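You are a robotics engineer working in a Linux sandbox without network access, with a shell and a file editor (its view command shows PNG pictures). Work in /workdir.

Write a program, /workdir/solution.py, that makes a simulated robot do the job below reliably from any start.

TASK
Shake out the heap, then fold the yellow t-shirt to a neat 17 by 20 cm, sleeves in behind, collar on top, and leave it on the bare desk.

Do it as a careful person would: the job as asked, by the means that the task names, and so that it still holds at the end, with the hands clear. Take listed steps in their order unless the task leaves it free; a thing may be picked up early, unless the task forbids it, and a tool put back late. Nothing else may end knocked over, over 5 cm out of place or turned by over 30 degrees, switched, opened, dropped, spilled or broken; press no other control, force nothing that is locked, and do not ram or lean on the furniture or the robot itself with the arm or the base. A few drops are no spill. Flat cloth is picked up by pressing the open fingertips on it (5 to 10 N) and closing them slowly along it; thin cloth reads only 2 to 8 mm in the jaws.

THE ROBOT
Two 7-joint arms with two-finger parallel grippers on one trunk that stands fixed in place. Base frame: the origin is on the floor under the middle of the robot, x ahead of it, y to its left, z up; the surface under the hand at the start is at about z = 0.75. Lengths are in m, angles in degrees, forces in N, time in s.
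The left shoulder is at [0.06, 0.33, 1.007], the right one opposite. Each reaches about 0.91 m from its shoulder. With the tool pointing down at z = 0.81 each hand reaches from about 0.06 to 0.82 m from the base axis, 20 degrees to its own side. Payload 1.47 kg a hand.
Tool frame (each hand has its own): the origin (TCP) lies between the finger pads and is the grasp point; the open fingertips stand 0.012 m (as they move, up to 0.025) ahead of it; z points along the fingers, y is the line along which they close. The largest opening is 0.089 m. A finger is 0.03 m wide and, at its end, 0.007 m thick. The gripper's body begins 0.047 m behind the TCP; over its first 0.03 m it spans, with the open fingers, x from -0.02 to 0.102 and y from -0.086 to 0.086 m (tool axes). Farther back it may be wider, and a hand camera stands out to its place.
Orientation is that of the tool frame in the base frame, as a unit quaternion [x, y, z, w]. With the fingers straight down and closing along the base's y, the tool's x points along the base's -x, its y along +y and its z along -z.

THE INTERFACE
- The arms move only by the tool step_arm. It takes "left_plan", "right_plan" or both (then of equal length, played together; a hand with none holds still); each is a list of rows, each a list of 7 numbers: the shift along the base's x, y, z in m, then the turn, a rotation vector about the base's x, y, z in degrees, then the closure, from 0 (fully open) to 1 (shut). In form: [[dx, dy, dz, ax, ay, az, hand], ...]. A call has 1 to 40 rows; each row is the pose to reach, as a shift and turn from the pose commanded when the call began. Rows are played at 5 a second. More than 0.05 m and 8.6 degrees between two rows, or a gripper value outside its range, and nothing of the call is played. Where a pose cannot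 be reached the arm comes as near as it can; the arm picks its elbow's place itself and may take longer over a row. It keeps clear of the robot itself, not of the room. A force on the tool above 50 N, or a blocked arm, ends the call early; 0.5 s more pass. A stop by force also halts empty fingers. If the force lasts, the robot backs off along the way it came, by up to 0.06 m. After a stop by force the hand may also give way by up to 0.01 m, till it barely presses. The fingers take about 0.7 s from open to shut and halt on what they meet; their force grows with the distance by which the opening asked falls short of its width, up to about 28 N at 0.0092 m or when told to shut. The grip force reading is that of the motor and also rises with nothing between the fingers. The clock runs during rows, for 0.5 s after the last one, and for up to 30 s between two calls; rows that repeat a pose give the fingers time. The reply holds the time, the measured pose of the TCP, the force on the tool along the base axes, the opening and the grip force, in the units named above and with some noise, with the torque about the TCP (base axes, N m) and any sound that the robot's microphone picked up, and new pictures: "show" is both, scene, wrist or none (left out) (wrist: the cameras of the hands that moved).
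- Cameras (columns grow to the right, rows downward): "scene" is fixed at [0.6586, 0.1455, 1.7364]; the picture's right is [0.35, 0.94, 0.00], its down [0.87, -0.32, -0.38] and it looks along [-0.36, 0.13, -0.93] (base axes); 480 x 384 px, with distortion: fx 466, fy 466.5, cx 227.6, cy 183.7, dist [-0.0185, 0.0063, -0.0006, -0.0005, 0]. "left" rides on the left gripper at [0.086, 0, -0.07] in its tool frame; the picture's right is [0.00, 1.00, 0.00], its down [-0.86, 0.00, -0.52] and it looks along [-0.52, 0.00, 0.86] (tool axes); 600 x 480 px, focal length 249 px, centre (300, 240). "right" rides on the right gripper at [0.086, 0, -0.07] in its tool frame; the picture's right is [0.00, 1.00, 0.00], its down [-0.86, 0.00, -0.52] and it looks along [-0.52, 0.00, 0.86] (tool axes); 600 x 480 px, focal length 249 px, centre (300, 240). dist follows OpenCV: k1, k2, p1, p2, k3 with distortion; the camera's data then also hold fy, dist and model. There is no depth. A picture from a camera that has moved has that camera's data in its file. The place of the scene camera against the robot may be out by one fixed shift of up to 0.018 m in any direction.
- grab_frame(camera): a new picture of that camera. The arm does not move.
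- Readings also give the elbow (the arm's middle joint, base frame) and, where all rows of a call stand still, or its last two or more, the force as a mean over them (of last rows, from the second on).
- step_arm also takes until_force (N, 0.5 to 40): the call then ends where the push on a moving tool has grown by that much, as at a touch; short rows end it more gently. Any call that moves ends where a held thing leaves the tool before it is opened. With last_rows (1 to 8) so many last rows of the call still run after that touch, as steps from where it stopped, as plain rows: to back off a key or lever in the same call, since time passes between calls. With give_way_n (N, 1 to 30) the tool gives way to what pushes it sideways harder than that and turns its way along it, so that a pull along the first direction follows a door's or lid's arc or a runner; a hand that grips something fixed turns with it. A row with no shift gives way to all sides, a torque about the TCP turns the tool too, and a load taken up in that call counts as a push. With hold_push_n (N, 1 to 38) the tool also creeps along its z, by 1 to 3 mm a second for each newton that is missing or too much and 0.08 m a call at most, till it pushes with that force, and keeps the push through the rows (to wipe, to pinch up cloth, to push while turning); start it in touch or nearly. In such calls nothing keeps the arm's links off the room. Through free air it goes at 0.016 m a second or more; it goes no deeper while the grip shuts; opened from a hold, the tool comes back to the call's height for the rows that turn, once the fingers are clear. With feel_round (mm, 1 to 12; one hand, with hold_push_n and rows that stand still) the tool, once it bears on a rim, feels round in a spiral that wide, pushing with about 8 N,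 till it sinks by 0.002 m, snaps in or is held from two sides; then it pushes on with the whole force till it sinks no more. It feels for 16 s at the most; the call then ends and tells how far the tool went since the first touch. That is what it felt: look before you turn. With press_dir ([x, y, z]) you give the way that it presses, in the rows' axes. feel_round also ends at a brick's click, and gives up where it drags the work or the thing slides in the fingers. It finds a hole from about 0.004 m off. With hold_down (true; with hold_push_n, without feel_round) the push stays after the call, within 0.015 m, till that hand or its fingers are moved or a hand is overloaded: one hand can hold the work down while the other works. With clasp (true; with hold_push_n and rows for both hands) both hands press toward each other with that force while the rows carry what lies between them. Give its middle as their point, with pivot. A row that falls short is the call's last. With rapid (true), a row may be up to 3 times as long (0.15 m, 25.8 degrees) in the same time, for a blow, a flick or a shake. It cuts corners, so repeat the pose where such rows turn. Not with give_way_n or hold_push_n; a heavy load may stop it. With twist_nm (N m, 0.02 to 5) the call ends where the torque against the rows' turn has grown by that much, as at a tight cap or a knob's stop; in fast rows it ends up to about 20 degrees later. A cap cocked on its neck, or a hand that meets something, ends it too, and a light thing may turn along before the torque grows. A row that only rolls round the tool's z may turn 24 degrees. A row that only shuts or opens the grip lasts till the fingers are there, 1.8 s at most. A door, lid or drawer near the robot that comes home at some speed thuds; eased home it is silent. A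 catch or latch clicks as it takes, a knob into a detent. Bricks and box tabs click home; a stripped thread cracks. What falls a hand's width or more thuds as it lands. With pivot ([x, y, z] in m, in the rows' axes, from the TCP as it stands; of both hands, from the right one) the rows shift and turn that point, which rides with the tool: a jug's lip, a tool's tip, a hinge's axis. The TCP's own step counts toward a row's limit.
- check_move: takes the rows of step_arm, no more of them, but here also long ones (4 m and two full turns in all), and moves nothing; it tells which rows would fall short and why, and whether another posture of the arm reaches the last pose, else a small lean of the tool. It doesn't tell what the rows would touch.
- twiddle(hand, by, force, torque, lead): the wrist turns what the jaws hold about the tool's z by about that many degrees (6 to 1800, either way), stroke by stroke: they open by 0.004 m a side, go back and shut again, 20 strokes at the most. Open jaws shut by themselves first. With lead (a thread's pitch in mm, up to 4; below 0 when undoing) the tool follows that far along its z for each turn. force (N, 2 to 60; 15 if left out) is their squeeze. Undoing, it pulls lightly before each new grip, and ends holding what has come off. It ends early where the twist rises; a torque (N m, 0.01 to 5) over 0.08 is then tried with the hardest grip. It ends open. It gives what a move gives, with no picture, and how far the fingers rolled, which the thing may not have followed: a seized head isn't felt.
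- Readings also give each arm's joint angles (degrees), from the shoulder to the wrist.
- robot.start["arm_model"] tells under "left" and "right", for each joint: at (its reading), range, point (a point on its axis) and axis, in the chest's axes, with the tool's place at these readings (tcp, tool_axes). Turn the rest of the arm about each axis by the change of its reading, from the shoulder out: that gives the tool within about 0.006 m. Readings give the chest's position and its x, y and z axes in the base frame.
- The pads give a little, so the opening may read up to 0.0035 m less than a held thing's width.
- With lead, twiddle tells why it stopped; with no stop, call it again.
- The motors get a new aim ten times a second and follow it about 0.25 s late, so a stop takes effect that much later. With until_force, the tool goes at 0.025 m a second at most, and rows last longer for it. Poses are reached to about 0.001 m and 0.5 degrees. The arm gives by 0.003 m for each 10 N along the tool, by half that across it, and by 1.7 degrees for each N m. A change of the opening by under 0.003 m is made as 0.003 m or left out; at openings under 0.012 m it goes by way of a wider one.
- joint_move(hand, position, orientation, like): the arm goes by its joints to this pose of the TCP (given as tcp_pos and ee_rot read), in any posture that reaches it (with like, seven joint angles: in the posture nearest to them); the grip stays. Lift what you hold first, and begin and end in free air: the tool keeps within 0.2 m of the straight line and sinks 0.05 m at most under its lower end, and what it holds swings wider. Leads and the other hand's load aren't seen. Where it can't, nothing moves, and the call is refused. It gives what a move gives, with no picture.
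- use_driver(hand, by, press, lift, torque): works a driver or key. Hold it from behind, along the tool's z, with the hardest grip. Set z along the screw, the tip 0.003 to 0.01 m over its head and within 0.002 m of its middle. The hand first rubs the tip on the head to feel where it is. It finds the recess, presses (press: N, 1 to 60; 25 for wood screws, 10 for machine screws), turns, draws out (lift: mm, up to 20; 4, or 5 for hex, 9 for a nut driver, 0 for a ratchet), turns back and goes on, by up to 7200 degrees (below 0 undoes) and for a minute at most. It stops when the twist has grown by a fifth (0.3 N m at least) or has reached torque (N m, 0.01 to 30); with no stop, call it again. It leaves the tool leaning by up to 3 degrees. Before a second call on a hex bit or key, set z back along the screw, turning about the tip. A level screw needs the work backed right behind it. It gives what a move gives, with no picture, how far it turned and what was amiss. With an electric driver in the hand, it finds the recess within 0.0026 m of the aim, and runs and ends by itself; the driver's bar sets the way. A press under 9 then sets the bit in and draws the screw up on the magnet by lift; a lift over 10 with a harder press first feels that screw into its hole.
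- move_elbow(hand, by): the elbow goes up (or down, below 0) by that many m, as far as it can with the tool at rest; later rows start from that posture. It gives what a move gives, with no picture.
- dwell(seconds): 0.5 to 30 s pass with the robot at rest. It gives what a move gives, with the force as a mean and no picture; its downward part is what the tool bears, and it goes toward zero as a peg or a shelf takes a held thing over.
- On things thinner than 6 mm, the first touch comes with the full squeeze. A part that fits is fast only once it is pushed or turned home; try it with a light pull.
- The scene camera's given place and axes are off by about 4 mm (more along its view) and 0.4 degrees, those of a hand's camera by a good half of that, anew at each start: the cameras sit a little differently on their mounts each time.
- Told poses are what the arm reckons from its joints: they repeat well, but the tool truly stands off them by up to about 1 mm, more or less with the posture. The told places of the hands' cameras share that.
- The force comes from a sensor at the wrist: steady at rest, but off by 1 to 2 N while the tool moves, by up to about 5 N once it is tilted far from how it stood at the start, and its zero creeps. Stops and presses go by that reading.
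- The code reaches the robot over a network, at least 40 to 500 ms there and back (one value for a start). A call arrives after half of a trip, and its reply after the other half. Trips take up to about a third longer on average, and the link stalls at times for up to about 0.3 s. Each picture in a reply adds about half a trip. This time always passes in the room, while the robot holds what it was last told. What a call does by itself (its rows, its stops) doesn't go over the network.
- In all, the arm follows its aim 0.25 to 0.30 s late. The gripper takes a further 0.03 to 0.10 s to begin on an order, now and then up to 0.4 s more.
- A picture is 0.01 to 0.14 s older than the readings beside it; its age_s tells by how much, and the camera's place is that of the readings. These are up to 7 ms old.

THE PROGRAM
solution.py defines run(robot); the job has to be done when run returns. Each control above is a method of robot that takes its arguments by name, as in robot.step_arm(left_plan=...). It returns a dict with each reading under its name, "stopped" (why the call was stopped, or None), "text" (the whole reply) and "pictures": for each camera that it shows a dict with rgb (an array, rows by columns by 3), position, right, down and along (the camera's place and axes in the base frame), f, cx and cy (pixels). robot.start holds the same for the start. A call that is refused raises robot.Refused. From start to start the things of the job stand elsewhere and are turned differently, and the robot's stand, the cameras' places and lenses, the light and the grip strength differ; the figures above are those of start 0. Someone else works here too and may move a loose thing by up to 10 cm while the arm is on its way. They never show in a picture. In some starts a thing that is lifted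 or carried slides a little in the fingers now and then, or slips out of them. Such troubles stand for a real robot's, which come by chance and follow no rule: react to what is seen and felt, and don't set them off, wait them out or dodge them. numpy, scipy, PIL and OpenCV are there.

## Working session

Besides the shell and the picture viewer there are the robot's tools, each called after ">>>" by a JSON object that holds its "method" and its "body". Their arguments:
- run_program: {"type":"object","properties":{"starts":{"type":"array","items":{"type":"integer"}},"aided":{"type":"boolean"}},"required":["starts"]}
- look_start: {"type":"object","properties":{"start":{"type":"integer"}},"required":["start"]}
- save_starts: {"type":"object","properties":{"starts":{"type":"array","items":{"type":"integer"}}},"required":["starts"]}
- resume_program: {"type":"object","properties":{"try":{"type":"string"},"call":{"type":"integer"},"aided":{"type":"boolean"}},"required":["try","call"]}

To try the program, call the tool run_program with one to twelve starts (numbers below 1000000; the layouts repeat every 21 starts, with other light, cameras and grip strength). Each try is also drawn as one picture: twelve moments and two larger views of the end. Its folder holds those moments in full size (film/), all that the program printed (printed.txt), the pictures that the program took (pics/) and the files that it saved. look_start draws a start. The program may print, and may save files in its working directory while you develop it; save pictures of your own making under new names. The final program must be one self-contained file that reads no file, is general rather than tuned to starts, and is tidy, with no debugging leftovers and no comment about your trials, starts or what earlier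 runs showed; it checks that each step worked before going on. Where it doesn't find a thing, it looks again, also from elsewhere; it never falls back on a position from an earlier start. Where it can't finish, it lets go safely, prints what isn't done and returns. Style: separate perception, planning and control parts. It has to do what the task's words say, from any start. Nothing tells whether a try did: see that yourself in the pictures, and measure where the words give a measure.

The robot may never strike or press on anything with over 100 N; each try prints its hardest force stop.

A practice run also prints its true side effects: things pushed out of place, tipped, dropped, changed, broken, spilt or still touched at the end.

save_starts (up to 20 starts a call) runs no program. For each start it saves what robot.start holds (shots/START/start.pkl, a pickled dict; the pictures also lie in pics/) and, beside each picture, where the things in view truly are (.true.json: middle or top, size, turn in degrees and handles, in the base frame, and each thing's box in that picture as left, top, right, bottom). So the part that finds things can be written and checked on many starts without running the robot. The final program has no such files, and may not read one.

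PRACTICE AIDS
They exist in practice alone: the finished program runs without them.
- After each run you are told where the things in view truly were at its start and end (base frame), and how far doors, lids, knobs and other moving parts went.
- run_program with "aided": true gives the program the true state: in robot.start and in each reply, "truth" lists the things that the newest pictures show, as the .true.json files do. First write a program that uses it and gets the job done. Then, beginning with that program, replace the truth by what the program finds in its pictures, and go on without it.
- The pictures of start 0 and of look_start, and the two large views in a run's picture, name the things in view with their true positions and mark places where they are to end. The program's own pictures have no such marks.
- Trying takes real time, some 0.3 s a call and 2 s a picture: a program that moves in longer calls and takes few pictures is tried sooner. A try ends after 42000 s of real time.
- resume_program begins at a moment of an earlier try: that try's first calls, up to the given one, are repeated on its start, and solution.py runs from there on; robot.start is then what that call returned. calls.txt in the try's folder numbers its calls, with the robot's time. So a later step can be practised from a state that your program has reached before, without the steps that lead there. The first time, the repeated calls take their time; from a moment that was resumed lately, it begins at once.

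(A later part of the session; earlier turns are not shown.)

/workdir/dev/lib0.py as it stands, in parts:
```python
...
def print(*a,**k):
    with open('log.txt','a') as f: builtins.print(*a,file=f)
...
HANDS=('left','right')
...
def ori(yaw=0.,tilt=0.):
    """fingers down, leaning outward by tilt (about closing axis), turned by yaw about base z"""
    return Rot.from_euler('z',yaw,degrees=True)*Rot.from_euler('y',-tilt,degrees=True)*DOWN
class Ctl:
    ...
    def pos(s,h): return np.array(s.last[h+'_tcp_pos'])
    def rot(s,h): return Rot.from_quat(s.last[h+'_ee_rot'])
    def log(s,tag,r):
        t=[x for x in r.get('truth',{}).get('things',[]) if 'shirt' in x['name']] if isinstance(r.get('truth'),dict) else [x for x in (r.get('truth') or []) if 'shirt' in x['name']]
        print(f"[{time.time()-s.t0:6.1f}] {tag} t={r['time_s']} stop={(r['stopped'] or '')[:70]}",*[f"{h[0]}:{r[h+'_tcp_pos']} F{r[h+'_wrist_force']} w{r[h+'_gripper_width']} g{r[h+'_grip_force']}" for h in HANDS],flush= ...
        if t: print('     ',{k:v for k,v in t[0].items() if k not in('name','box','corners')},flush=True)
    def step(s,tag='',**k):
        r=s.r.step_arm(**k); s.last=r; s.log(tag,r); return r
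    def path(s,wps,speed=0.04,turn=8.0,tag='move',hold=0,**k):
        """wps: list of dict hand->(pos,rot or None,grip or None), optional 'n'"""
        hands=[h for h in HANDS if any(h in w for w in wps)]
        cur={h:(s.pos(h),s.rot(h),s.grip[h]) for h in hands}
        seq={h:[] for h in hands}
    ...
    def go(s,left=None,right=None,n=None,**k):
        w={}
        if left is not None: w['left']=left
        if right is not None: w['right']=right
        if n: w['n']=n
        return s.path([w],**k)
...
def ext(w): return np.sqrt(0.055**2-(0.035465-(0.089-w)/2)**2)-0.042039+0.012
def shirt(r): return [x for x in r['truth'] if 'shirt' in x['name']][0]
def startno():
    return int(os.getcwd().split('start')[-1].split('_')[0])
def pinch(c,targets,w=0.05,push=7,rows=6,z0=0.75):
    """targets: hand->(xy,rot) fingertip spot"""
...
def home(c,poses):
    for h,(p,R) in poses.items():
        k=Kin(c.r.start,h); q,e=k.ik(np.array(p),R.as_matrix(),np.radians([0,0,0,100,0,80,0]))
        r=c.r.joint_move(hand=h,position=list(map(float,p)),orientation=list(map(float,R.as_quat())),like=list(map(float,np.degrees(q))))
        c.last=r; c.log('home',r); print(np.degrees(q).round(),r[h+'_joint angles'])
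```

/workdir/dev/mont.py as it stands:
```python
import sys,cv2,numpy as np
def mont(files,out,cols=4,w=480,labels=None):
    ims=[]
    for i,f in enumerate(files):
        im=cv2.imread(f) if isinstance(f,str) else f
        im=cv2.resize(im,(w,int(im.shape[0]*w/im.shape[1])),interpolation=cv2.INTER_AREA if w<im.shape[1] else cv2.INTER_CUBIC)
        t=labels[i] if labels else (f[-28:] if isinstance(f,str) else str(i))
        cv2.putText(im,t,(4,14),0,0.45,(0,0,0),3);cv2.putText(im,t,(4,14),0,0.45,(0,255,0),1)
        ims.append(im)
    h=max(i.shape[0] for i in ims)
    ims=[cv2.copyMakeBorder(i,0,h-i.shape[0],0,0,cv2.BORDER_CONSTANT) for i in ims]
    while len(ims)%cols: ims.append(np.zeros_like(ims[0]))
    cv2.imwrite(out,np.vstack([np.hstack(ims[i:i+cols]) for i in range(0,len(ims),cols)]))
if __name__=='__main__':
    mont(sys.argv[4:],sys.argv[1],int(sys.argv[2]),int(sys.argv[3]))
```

View /workdir/dev/m1.png

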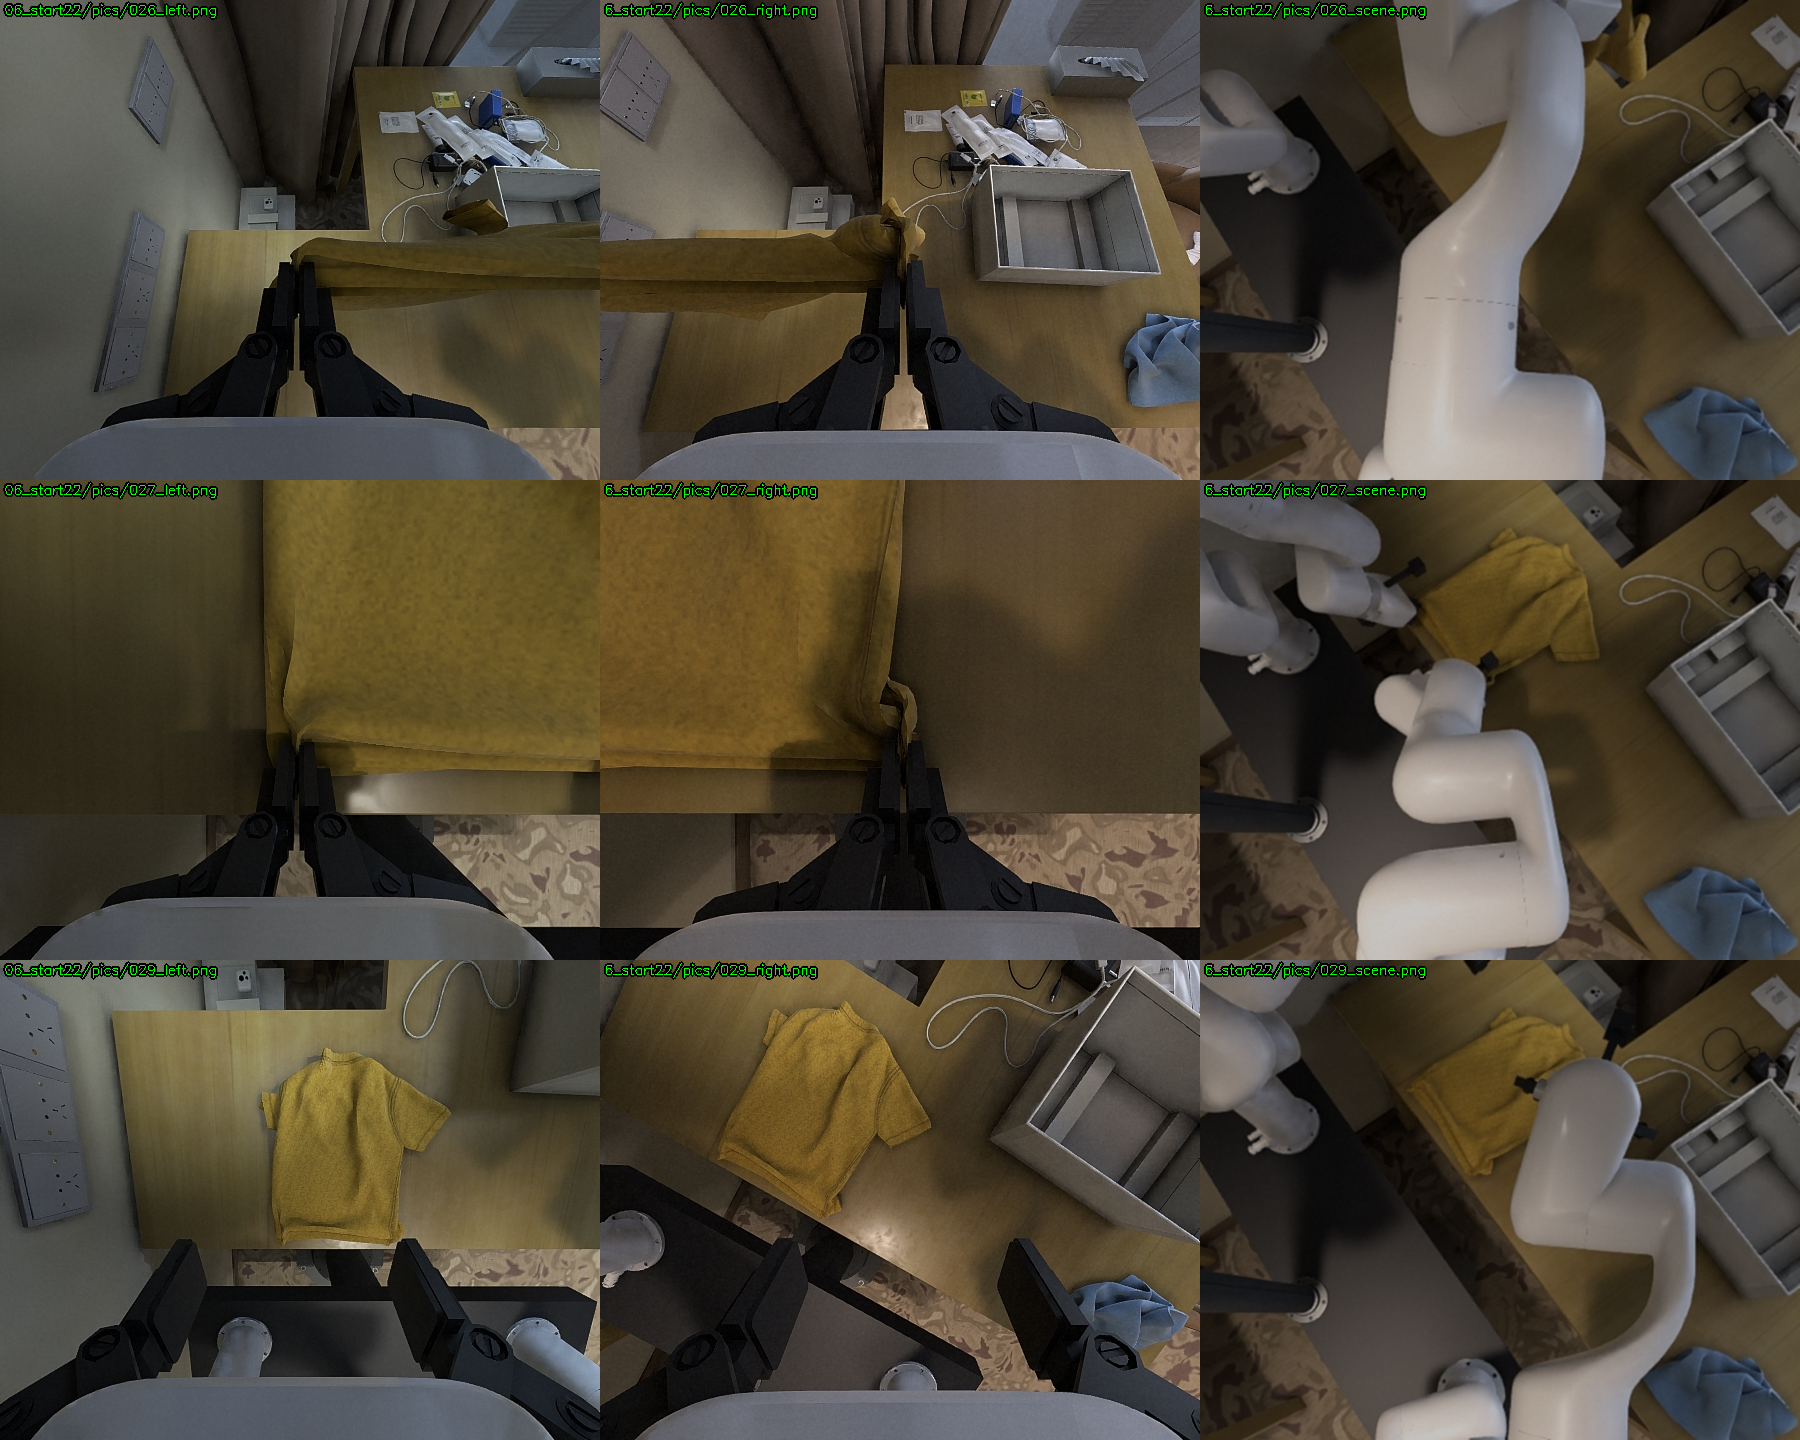

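```bash
cd /workdir; cat > dev/c2.py <<'E'
import cv2,json,pickle,numpy as np,sys,glob
sys.path.insert(0,'dev')
from mont import mont
fs=['runs/006_start22/pics/029_left.png','runs/006_start22/pics/029_scene.png','runs/005_start43/pics/016_left.png','runs/005_start64/pics/016_left.png','runs/005_start85/pics/016_left.png','shots/4/pics/000_left.png','shots/17/pics/000_left.png','shots/18/pics/000_scene.png','shots/12/pics/000_left.png']
ims=[]
for f in fs:
    im=cv2.GaussianBlur(cv2.imread(f).astype(np.float32),(0,0),1.0)+2
    b,g,r=cv2.split(im)
    s=np.log(np.sqrt(r*g)/b)
    ims.append(cv2.applyColorMap(np.clip(s/2.0*255,0,255).astype(np.uint8),cv2.COLORMAP_TURBO))
mont(ims,'dev/m1.png',3,600,[f[-30:] for f in fs])
E
python3 dev/c2.py
```

```text
(no output)
```

View /workdir/dev/m1.png

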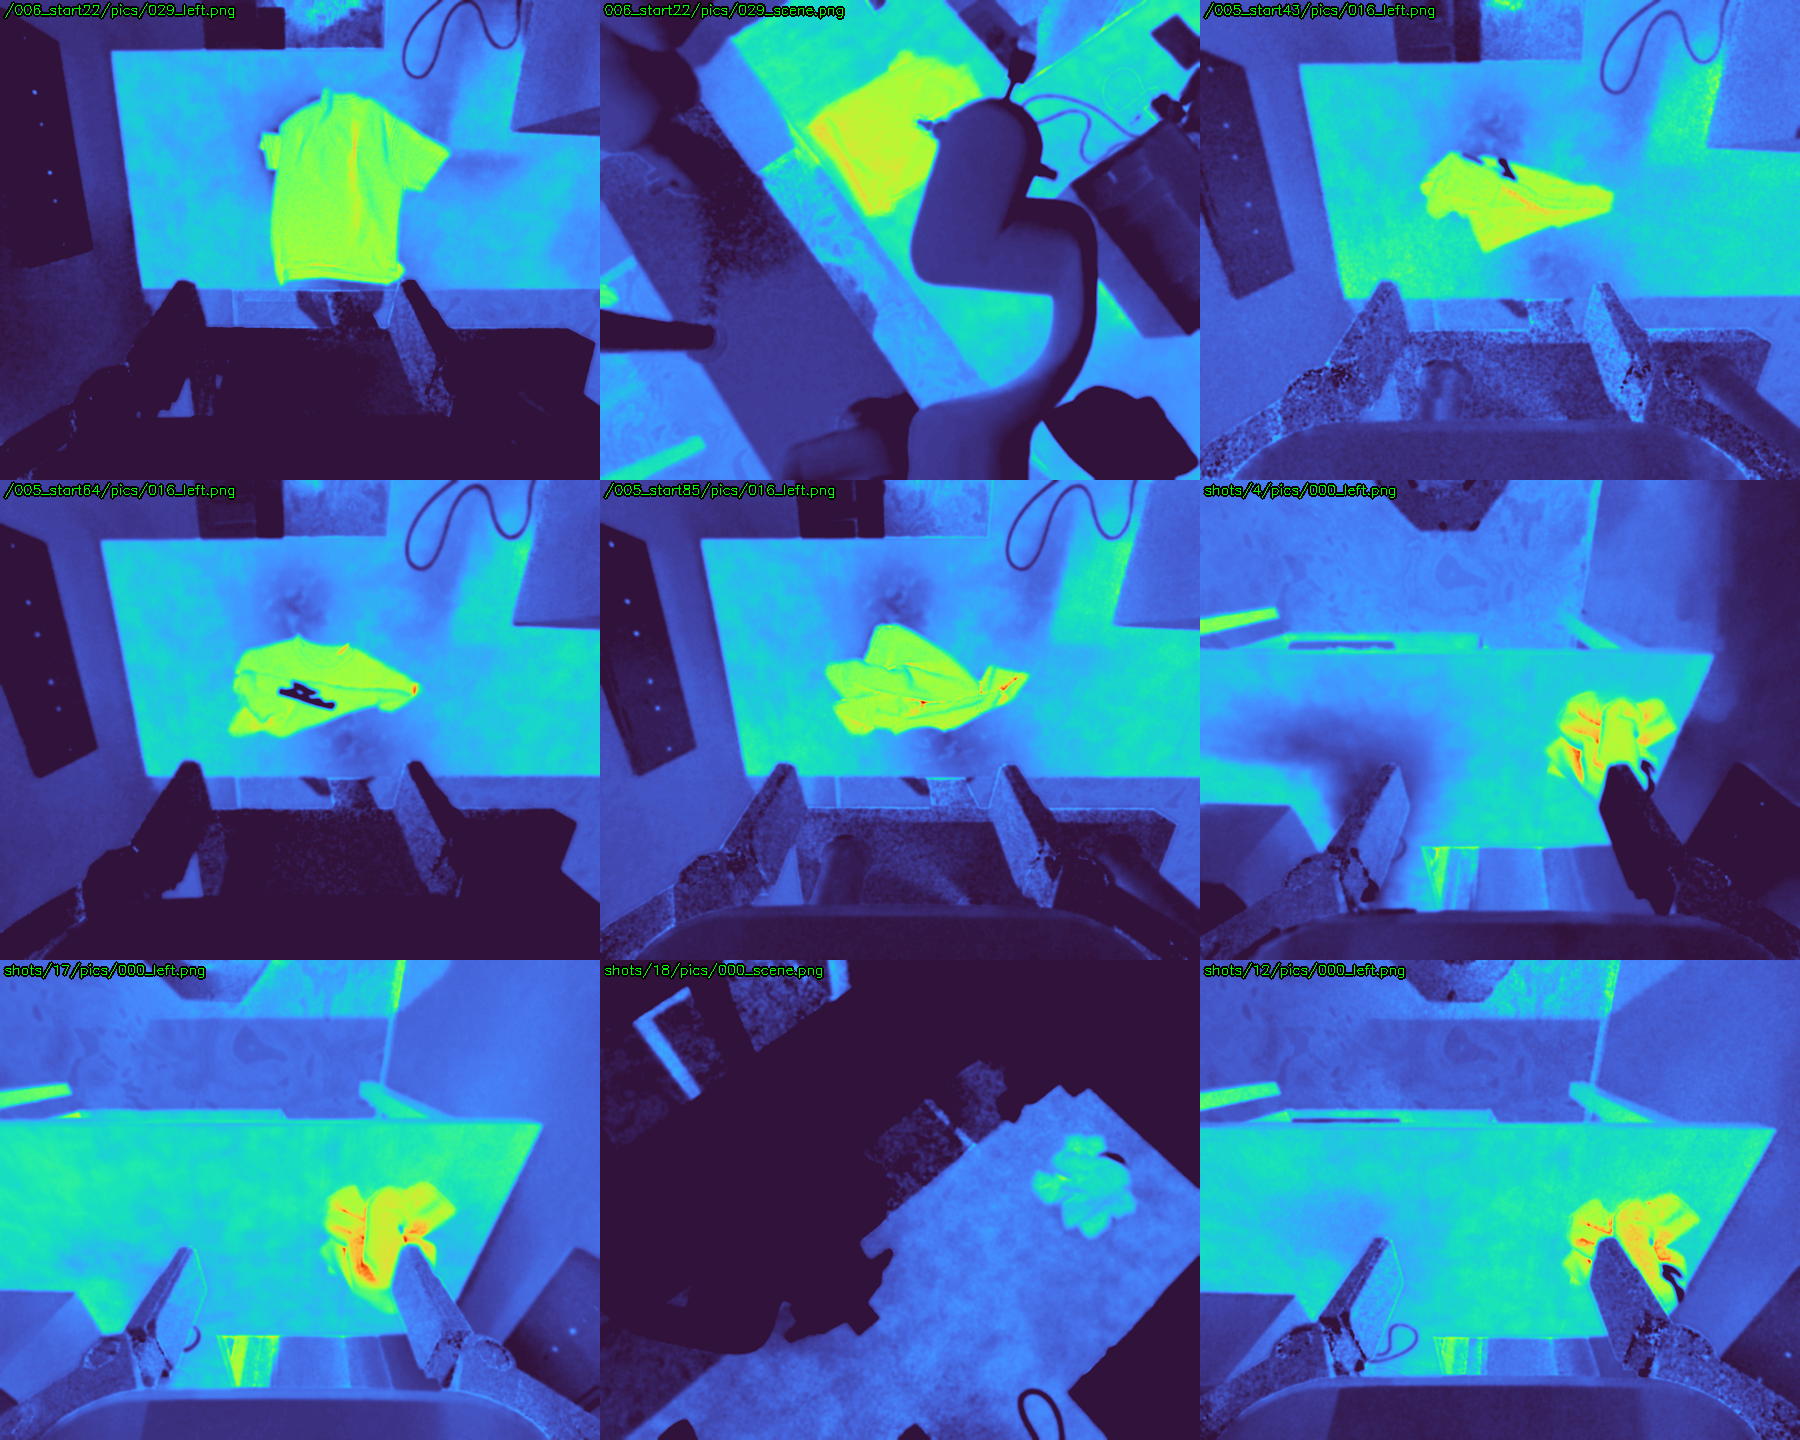

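```bash
cd /workdir; cat > dev/vis0.py <<'E'
import cv2,json,numpy as np
def load(f):
    d=json.load(open(f[:-4]+'.json')); d={k:(np.array(v) if isinstance(v,list) else v) for k,v in d.items()}
    d['rgb']=cv2.imread(f)[:,:,::-1].copy(); return d
def project(p,P):
    d=P-p['position']; z=d@p['along']; x=d@p['right']/z; y=d@p['down']/z
    if 'dist' in p:
        k1,k2,p1,p2,k3=p['dist']; r=x*x+y*y; s=1+r*(k1+r*(k2+r*k3))
        x,y=x*s+2*p1*x*y+p2*(r+2*x*x),y*s+p1*(r+2*y*y)+2*p2*x*y
    return p['cx']+p['f']*x,p['cy']+p.get('fy',p['f'])*y,z
def ortho(p,xr,yr,res=0.001,z=0.752,grid=True,gain=True):
    """x up, y left"""
    xs=np.arange(xr[1],xr[0],-res); ys=np.arange(yr[1],yr[0],-res)
    P=np.stack([*np.meshgrid(xs,ys,indexing='ij'),np.full((len(xs),len(ys)),z)],-1)
    u,v,_=project(p,P)
    im=cv2.remap(p['rgb'][:,:,::-1].copy(),u.astype(np.float32),v.astype(np.float32),cv2.INTER_CUBIC)
    if gain: im=np.clip(im*(235/np.percentile(im,99.5)),0,255).astype(np.uint8)
    if grid:
        for x in np.arange(np.ceil(xr[0]*20)/20,xr[1],0.05):
            for y in np.arange(np.ceil(yr[0]*20)/20,yr[1],0.05):
                cv2.circle(im,(int(round((yr[1]-y)/res)),int(round((xr[1]-x)/res))),1,(255,0,0),-1)
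            cv2.putText(im,f'{x:.2f}',(0,int((xr[1]-x)/res)+4),0,0.35,(255,255,255),1)
        for y in np.arange(np.ceil(yr[0]*10)/10,yr[1],0.1): cv2.putText(im,f'{y:.1f}',(int((yr[1]-y)/res)-10,im.shape[0]-4),0,0.35,(255,255,255),1)
    return im
E
python3 - <<'E'
import sys; sys.path.insert(0,'dev')
from vis0 import *
cv2.imwrite('dev/m1.png',np.hstack([ortho(load(f'runs/006_start22/pics/029_{c}.png'),(0.27,0.75),(-0.15,0.35),0.0007) for c in ('left','right')]))
E
```

```text
(no output)
```

View /workdir/dev/m1.png

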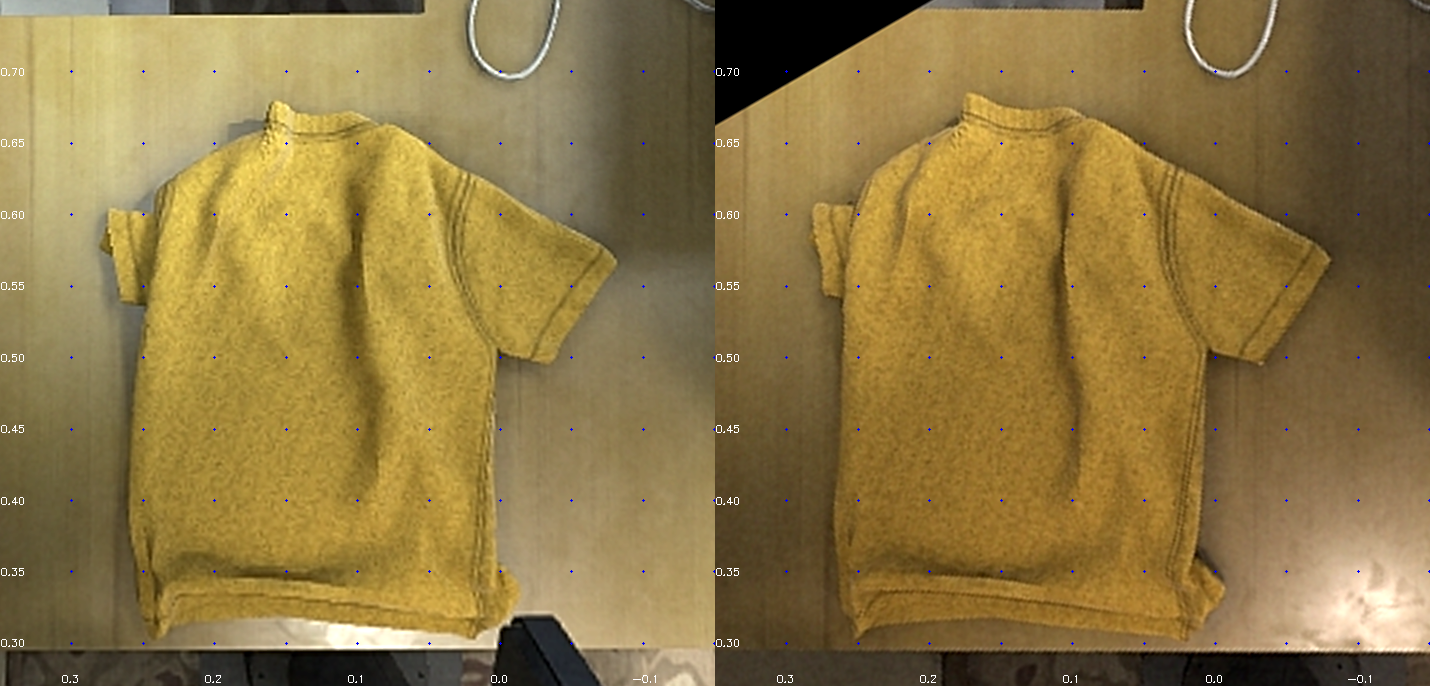

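```bash
cd /workdir; cat >> dev/lib0.py <<'E'
def tip(p,R,w=0.0): return np.array(p,float)-R.apply([0,0,ext(w)])
def arc(c,moves,height,n=10,zend=0.765,**k):
    """moves: hand->(xy_from,xy_to,R_from,R_to,height factor)"""
    wps=[]
    for a in np.linspace(0,np.pi,n+1)[1:]:
        w={'n':1}; s=(1-np.cos(a))/2
        for h,(p,q,R0,R1,f) in moves.items():
            xy=np.array(p)*(1-s)+np.array(q)*s
            R=Rot.from_rotvec((R1*R0.inv()).as_rotvec()*a/np.pi)*R0
            w[h]=(tip([*xy,0.753+(zend-0.753)*a/np.pi+height*f*np.sin(a)],R),R)
        wps.append(w)
    return c.path(wps,tag='arc',**k)
def release(c,hands,g=0.6,up=0.08):
    c.path([{h:(c.pos(h)+[0,0,0.002],None,g) for h in hands}|{'n':2},{h:(c.pos(h)+[0,0,up],None,g) for h in hands}|{'n':3}],tag='release')
E
cat > solution.py <<'E'
import sys,os
sys.path.insert(0,'/workdir/dev')
from lib0 import *
def run(robot):
    c=Ctl(robot)
    def look(): c.go(left=([0.44,0.15,1.08],ori(0,20),0),show='wrist')
    c.go(right=([0.35,-0.3,1.1],ori(0,15)))
    R=ori(0,10)
    pinch(c,{'left':((0.57,0.262),R)},w=0.04)
    arc(c,{'left':((0.57,0.262),(0.535,0.335),R,R,1)},0.02,n=6)
    release(c,['left']); look()
    # right side: sleeve
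    R=ori(-30,10)
    pinch(c,{'left':((0.54,-0.043),R)},w=0.04)
    arc(c,{'left':((0.54,-0.043),(0.54,0.133),R,R,1)},0.07,n=10,zend=0.772)
    release(c,['left']); look()
    R=ori(0,10)
    pinch(c,{'left':((0.33,0.002),R)},w=0.035)
    arc(c,{'left':((0.33,0.002),(0.33,0.088),R,R,1)},0.035,n=8,zend=0.765)
    release(c,['left']); look()
E
```

```text
(no output)
```

>>> {"method": "resume_program", "body": {"try": "006_start22", "call": 22, "aided": true}}

```text
start 22: the program ran to its end; ended at 118 s after 19 calls; force stops 0; side effects: none; picture: runs/007_start22/film.png
truly, at the start (base frame, m): bare desk top [0.515, -0.106, 0.75], turned -90.0 degrees; yellow t-shirt middle [0.47, 0.403, 0.784], its own corners (two of the hem, then the upper outer ends) [[0.37, 0.383, 0.753], [0.462, 0.369, 0.751], [0.53, 0.324, 0.754], [0.448, 0.502, 0.751]], the middle of its top edge [0.569, 0.433, 0.761], 23% lying open; white box middle [0.712, -0.35, 0.825], turned -93.0 degrees
truly, at the end (base frame, m): bare desk top [0.515, -0.106, 0.75], turned -90.0 degrees; yellow t-shirt middle [0.491, 0.169, 0.757], its own corners (two of the hem, then the upper outer ends) [[0.316, 0.085, 0.767], [0.298, 0.237, 0.76], [0.538, 0.348, 0.751], [0.592, -0.019, 0.756]], the middle of its top edge [0.659, 0.206, 0.752], 78% lying open
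```

```bash
cd /workdir; grep "^\[" runs/007_start22/log.txt | cut -c1-150; python3 - <<'E'
import sys,glob; sys.path.insert(0,'dev')
from vis0 import *
cv2.imwrite('dev/m1.png',np.hstack([ortho(load(f),(0.27,0.75),(-0.1,0.4),0.0008) for f in sorted(glob.glob('runs/007_start22/pics/*left.png'))[-3:]]))
E
```

```text
[   1.5] move t=70.8 stop= l:[0.4391, 0.2006, 1.1494] F[-0.3, 0.5, 0.2] w0.0887 g0.0 r:[0.3497, -0.3003, 1.0998] F[-0.6, 0.0, 0.2] w0.0887 g0.1
[   6.2] above t=73.8 stop= l:[0.5664, 0.2619, 0.7858] F[-0.5, 0.4, 0.2] w0.04 g0.1 r:[0.3496, -0.2999, 1.1003] F[0.2, -0.2, 0.6] w0.0887 g0.1
[  16.6] touch t=75.4 stop=stopped in row 2 (left hand): the force on the tool changed by as much l:[0.5669, 0.2614, 0.7812] F[-0.9, 0.5, 2.1] w0.04 g
[  79.1] close t=83.4 stop= l:[0.5673, 0.2605, 0.7808] F[-0.9, -1.3, 7.6] w0.0075 g3.6 r:[0.3494, -0.3, 1.1003] F[0.2, -0.4, 0.4] w0.0887 g0.0
[  93.8] arc t=85.4 stop= l:[0.5305, 0.3359, 0.7852] F[-0.1, 0.0, 0.3] w0.0075 g2.9 r:[0.3496, -0.2998, 1.1003] F[0.1, -0.4, 0.4] w0.0887 g0.1
[ 102.7] release t=87.2 stop= l:[0.5305, 0.3359, 0.8659] F[-0.3, -0.1, -0.1] w0.0357 g0.0 r:[0.3496, -0.2999, 1.1003] F[0.1, -0.3, 0.3] w0.0887 g0.1
[ 104.9] move t=89.7 stop= l:[0.4393, 0.1499, 1.0794] F[-0.4, 0.5, 0.0] w0.0887 g0.0 r:[0.3496, -0.2999, 1.1002] F[-0.1, -0.4, 0.3] w0.0887 g0.1
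[ 107.9] above t=92.6 stop= l:[0.5367, -0.0411, 0.7861] F[-0.4, 0.1, 0.2] w0.0403 g0.0 r:[0.3495, -0.2999, 1.1003] F[0.0, 0.4, 0.2] w0.0887 g0.0
[ 114.0] touch t=94.1 stop=stopped in row 2 (left hand): the force on the tool changed by as much l:[0.5371, -0.0406, 0.777] F[-0.6, 0.2, 0.6] w0.0403
[ 120.9] close t=97.1 stop= l:[0.5377, -0.0412, 0.7772] F[1.3, -1.1, 6.5] w0.0 g19.0 r:[0.3495, -0.2999, 1.1003] F[0.2, 0.0, 0.4] w0.0887 g0.1
[ 124.7] arc t=99.9 stop= l:[0.5359, 0.1353, 0.7931] F[-0.6, 0.0, 0.5] w0.0 g19.2 r:[0.3496, -0.2998, 1.1003] F[0.4, 0.0, 0.2] w0.0887 g0.1
[ 131.5] release t=101.7 stop= l:[0.5358, 0.1351, 0.873] F[-0.5, 0.0, -0.1] w0.0351 g0.2 r:[0.3496, -0.2999, 1.1003] F[0.1, 0.0, 0.2] w0.0887 g0.1
[ 133.4] move t=103.9 stop= l:[0.4398, 0.1509, 1.08] F[-0.5, 0.5, 0.1] w0.0887 g0.1 r:[0.3496, -0.2998, 1.1003] F[-0.1, -0.1, 0.4] w0.0887 g0.0
[ 136.8] above t=106.8 stop= l:[0.3261, 0.0014, 0.7856] F[-1.0, -0.3, 0.4] w0.0345 g0.0 r:[0.3495, -0.2999, 1.1003] F[0.1, 0.0, 0.0] w0.0887 g0.1
[ 144.6] touch t=108.4 stop=stopped in row 2 (left hand): the force on the tool changed by as much l:[0.3261, 0.0013, 0.7775] F[-0.4, 0.1, 1.4] w0.034
[ 159.2] close t=111.4 stop= l:[0.3264, 0.0022, 0.777] F[-1.0, 1.4, 6.2] w0.0009 g27.8 r:[0.3495, -0.2999, 1.1003] F[-0.1, -0.3, -0.1] w0.0887 g0.1
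[ 174.6] arc t=113.8 stop= l:[0.3256, 0.0882, 0.786] F[-0.3, 0.3, 1.2] w0.0009 g28.0 r:[0.3496, -0.2999, 1.1003] F[-0.3, -0.1, 0.0] w0.0887 g0.1
[ 184.7] release t=115.6 stop= l:[0.3255, 0.0874, 0.8662] F[-0.1, 0.1, -0.1] w0.0357 g0.0 r:[0.3496, -0.2999, 1.1003] F[0.0, -0.1, 0.2] w0.0887 g0.1
[ 188.3] move t=118.1 stop= l:[0.4405, 0.1501, 1.0799] F[-0.5, 0.4, 0.4] w0.0884 g0.0 r:[0.3496, -0.2999, 1.1002] F[0.1, -0.3, 0.3] w0.0887 g0.0
```

View /workdir/dev/m1.png

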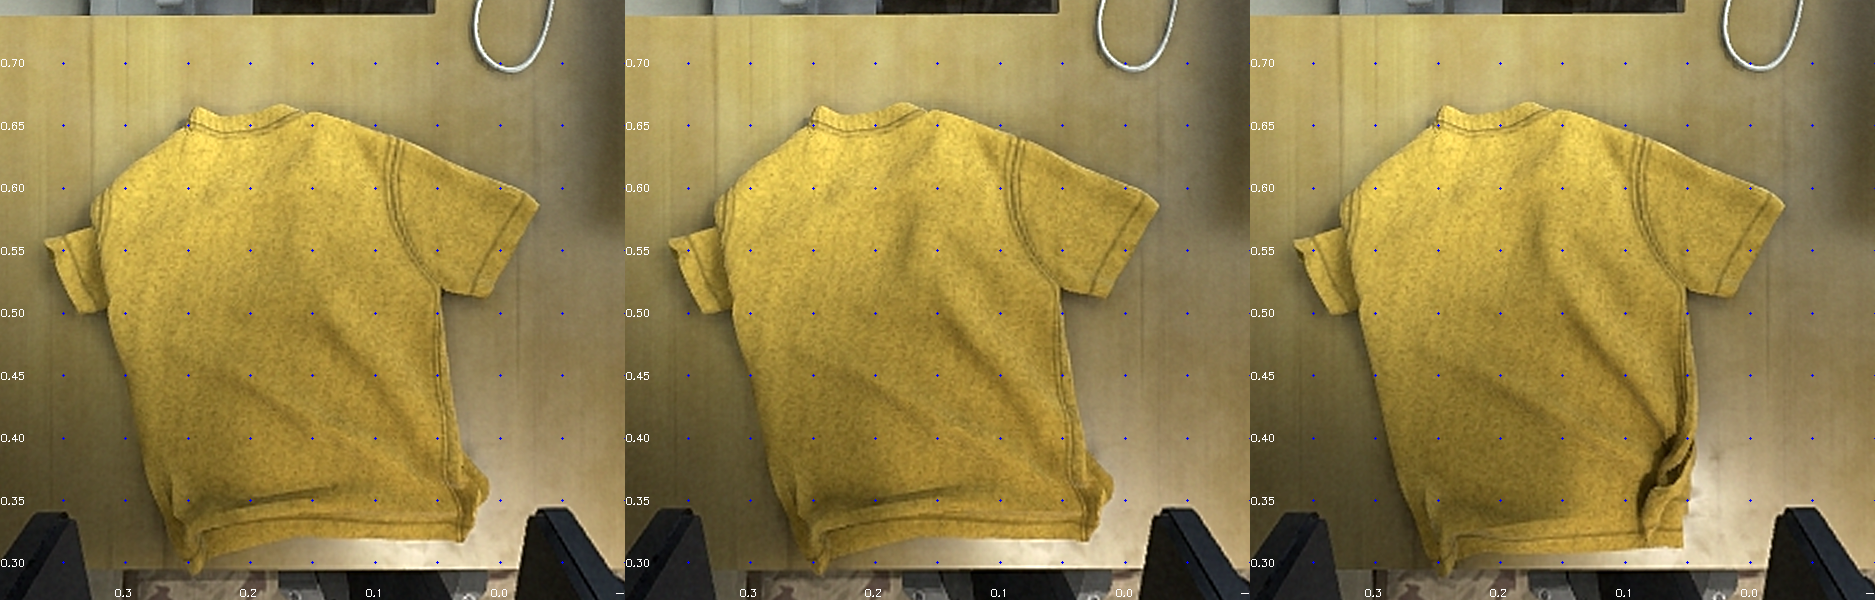

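```bash
cd /workdir; python3 - <<'E'
s=open('dev/lib0.py').read()
s=s.replace("r=s.r.step_arm(**k); s.last=r; s.log(tag,r); return r","r=s.r.step_arm(**k); s.last=r; s.log(tag,r)\n        ex=[l for l in r['text'].split('\\n') if not l.startswith(('left_','right_','chest','time_s','left joints','right joints'))]\n        if ex: print('   TEXT',ex)\n        return r")
s+='''
def pinch2(c,targets,w=0.04,push=7,rows=4,mode='hold'):
    g=1-w/0.089
    def tcp(h,dz):
        xy,R=targets[h]; z=R.apply([0,0,1.]); x=R.apply([1.,0,0])
        return np.array([xy[0],xy[1],0.752+dz])-z*ext(w)+x*0.01*np.sign(np.round(x[2],2))*min(1,abs(x[2])/0.2)
    c.path([{h:(tcp(h,0.07),targets[h][1],g) for h in targets},{h:(tcp(h,0.012),targets[h][1],g) for h in targets}],tag='above')
    c.path([{h:(tcp(h,-0.004),targets[h][1],g) for h in targets}|{'n':2}],tag='touch',until_force=3)
    gs=[g+(0.84-g)*(i+1)/(rows-1) for i in range(rows-1)]+[1.0]
    if mode=='hold':
        r=c.step('close',hold_push_n=push,**{h+'_plan':[[0,0,0,0,0,0,x] for x in gs] for h in targets})
    else:
        r=c.step('close',**{h+'_plan':[[0,0,-0.0018,0,0,0,g]]+[[0.0002*(i%2),0,-0.0018+ext(0.089*(1-x))-ext(w),0,0,0,x] for i,x in enumerate(gs+[1.0])] for h in targets})
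    for h in targets: c.grip[h]=1.0
    return r
def tp(c,h): return c.pos(h)+c.rot(h).apply([0,0,0.024])
'''
open('dev/lib0.py','w').write(s)
E
cat > solution.py <<'E'
import sys,os
sys.path.insert(0,'/workdir/dev')
from lib0 import *
def U(v): v=np.array(v,float)[:2]; return v/np.linalg.norm(v)
def run(robot):
    c=Ctl(robot); n=startno()//21-10
    mode='hold' if n%2==0 else 'plain'; tilt=(10,25,40)[n%3]; fast=(n//2)%2; two=(n//4)%2
    print('VAR',n,mode,tilt,fast,two)
    home(c,{'left':([0.45,0.28,1.05],ori(0,15)),'right':([0.40,-0.2,1.1],ori(0,15))})
    def look(both=False):
        w={'left':([0.44,0.15,1.12],ori(0,20),0)}
        if both: w['right']=([0.38,-0.22,1.08],ori(20,20),0)
        r=c.path([w],show='wrist'); t=shirt(r); return np.array(t['own_corners'])[:,:2],np.array(t['neck'][:2]),np.array(t['centre'][:2])
    pinch2(c,{'left':((0.375,0.36),ori(-100))},mode=mode)
    p=c.pos('left')
    c.path([{'left':(p+[0,-0.03,0.12],)},{'left':([0.46,0.33,1.3],ori(0,55))}])
    c.step('shake',left_plan=[[0,0,z,0,0,0,1] for z in (-0.12,0,-0.12,0)],rapid=True)
    c.path([{'left':([0.48,0.36,1.19],ori(0,40))},{'left':([0.48,0.05,0.90],ori(0,10))},{'left':([0.46,-0.10,0.79],ori(0,0))}],speed=0.12 if fast else 0.045,turn=20 if fast else 8,**({'rapid':True} if fast else {}))
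    release(c,['left'])
    oc,nk,cen=look()
    A,B=oc[:2]; e=U(B-A); m=np.array([e[1],-e[0]]); m*=np.sign(m@(cen-A))
    pinch2(c,{'left':(B-0.012*e+0.012*m,ori(-10,tilt)),'right':(A+0.012*e+0.004*m,ori(20,tilt))},mode=mode)
    def pair(x,z,t,d,y=0.12): return {'left':(tip([x,y+d/2,z],ori(0,t)),ori(0,t)),'right':(tip([x,y-d/2,z],ori(0,t)),ori(0,t))}
    def lay(d,toward):
        c.path([{h:(c.pos(h)+[0,0,0.1],) for h in HANDS},pair(0.50,1.24,50,d)])
        pl=[[x,0,z,0,0,0,1] for x,z in ((0.05,-0.10),(0,0),(0.05,-0.10),(0,0),(0,0),(0,0))]
        c.step('shake',left_plan=pl,right_plan=pl,rapid=True,show='wrist')
        if toward:
            if fast: c.path([pair(0.72,1.17,50,d)|{'n':2},pair(0.62,0.98,45,d)|{'n':2},pair(0.33,0.78,30,d)|{'n':3},pair(0.315,0.762,30,d)|{'n':1}],rapid=True)
            else: c.path([pair(0.72,1.17,50,d),pair(0.70,1.07,45,d),pair(0.36,0.79,30,d),pair(0.315,0.762,30,d)])
        else:
            if fast: c.path([pair(0.24,1.15,20,d)|{'n':3},pair(0.36,0.95,30,d)|{'n':2},pair(0.62,0.78,30,d)|{'n':3},pair(0.645,0.762,30,d)|{'n':1}],rapid=True)
            else: c.path([pair(0.27,1.15,20,d),pair(0.27,1.03,20,d),pair(0.58,0.79,30,d),pair(0.645,0.762,30,d)])
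        release(c,HANDS)
        return look(True)
    def frame(oc,nk):
        o=(oc[0]+oc[1])/2; a=U(nk-o); l=np.array([-a[1],a[0]]); return o,a,l,(oc[1]-oc[0])@l>0
    oc,nk,cen=lay(0.225,True)
    o,a,l,down=frame(oc,nk); print('facedown',down)
    pinch2(c,{'left':(nk-0.045*a+0.085*l,ori(-10,25)),'right':(nk-0.045*a-0.085*l,ori(20,25))},mode=mode)
    oc,nk,cen=lay(0.165,not down)
    for side in (-1,1):
        o,a,l,down=frame(oc,nk) if side<0 else (o,a,l,down)
        s=side*np.sign(l[1]); T=oc[2] if (oc[2]-o)@l*s>0 else oc[3]; H=oc[0] if (oc[0]-o)@l*s>0 else oc[1]
        P=T-0.028*a-0.03*s*l; Q=H+0.02*a-0.012*s*l
        mir=lambda p: p-2*((p-o)@l-s*0.08)*l
        far,near=(P,Q) if a[0]>0 else (Q,P)
        hf,hn=('left','right') if side<0 else ('right','left')
        hg=lambda p: 0.6*abs((p-o)@l-s*0.08)
        if two:
            R={'left':ori(-20,tilt),'right':ori(25,tilt)}
            pinch2(c,{hf:(far,R[hf]),hn:(near,R[hn])},mode=mode,w=0.035)
            arc(c,{hf:(far,mir(far),R[hf],R[hf],hg(far)),hn:(near,mir(near),R[hn],R[hn],hg(near))},1,n=10,zend=0.767)
            release(c,HANDS); oc,nk,cen=look(True)
        else:
            for p in (P,Q):
                R=ori(-10,tilt)
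                pinch2(c,{'left':(p,R)},mode=mode,w=0.035)
                arc(c,{'left':(p,mir(p),R,R,hg(p))},1,n=8,zend=0.767)
                release(c,['left']); oc,nk,cen=look()
    L=(nk-o)@a
    if two:
        R={'left':ori(-15,25),'right':ori(15,25)}; sg=np.sign(l[1])
        P={'left':nk-0.035*a+0.06*l*sg,'right':nk-0.035*a-0.06*l*sg}
    else: R={'left':ori(-10,25)}; P={'left':nk-0.025*a}
    pinch2(c,{h:(P[h],R[h]) for h in P},mode=mode,w=0.035)
    arc(c,{h:(P[h],P[h]-a*(2*((P[h]-o)@a-L/2)-0.01),R[h],R[h],1) for h in P},0.11,n=14,zend=0.772)
    release(c,list(P)); look(True)
E
```

```text
(no output)
```

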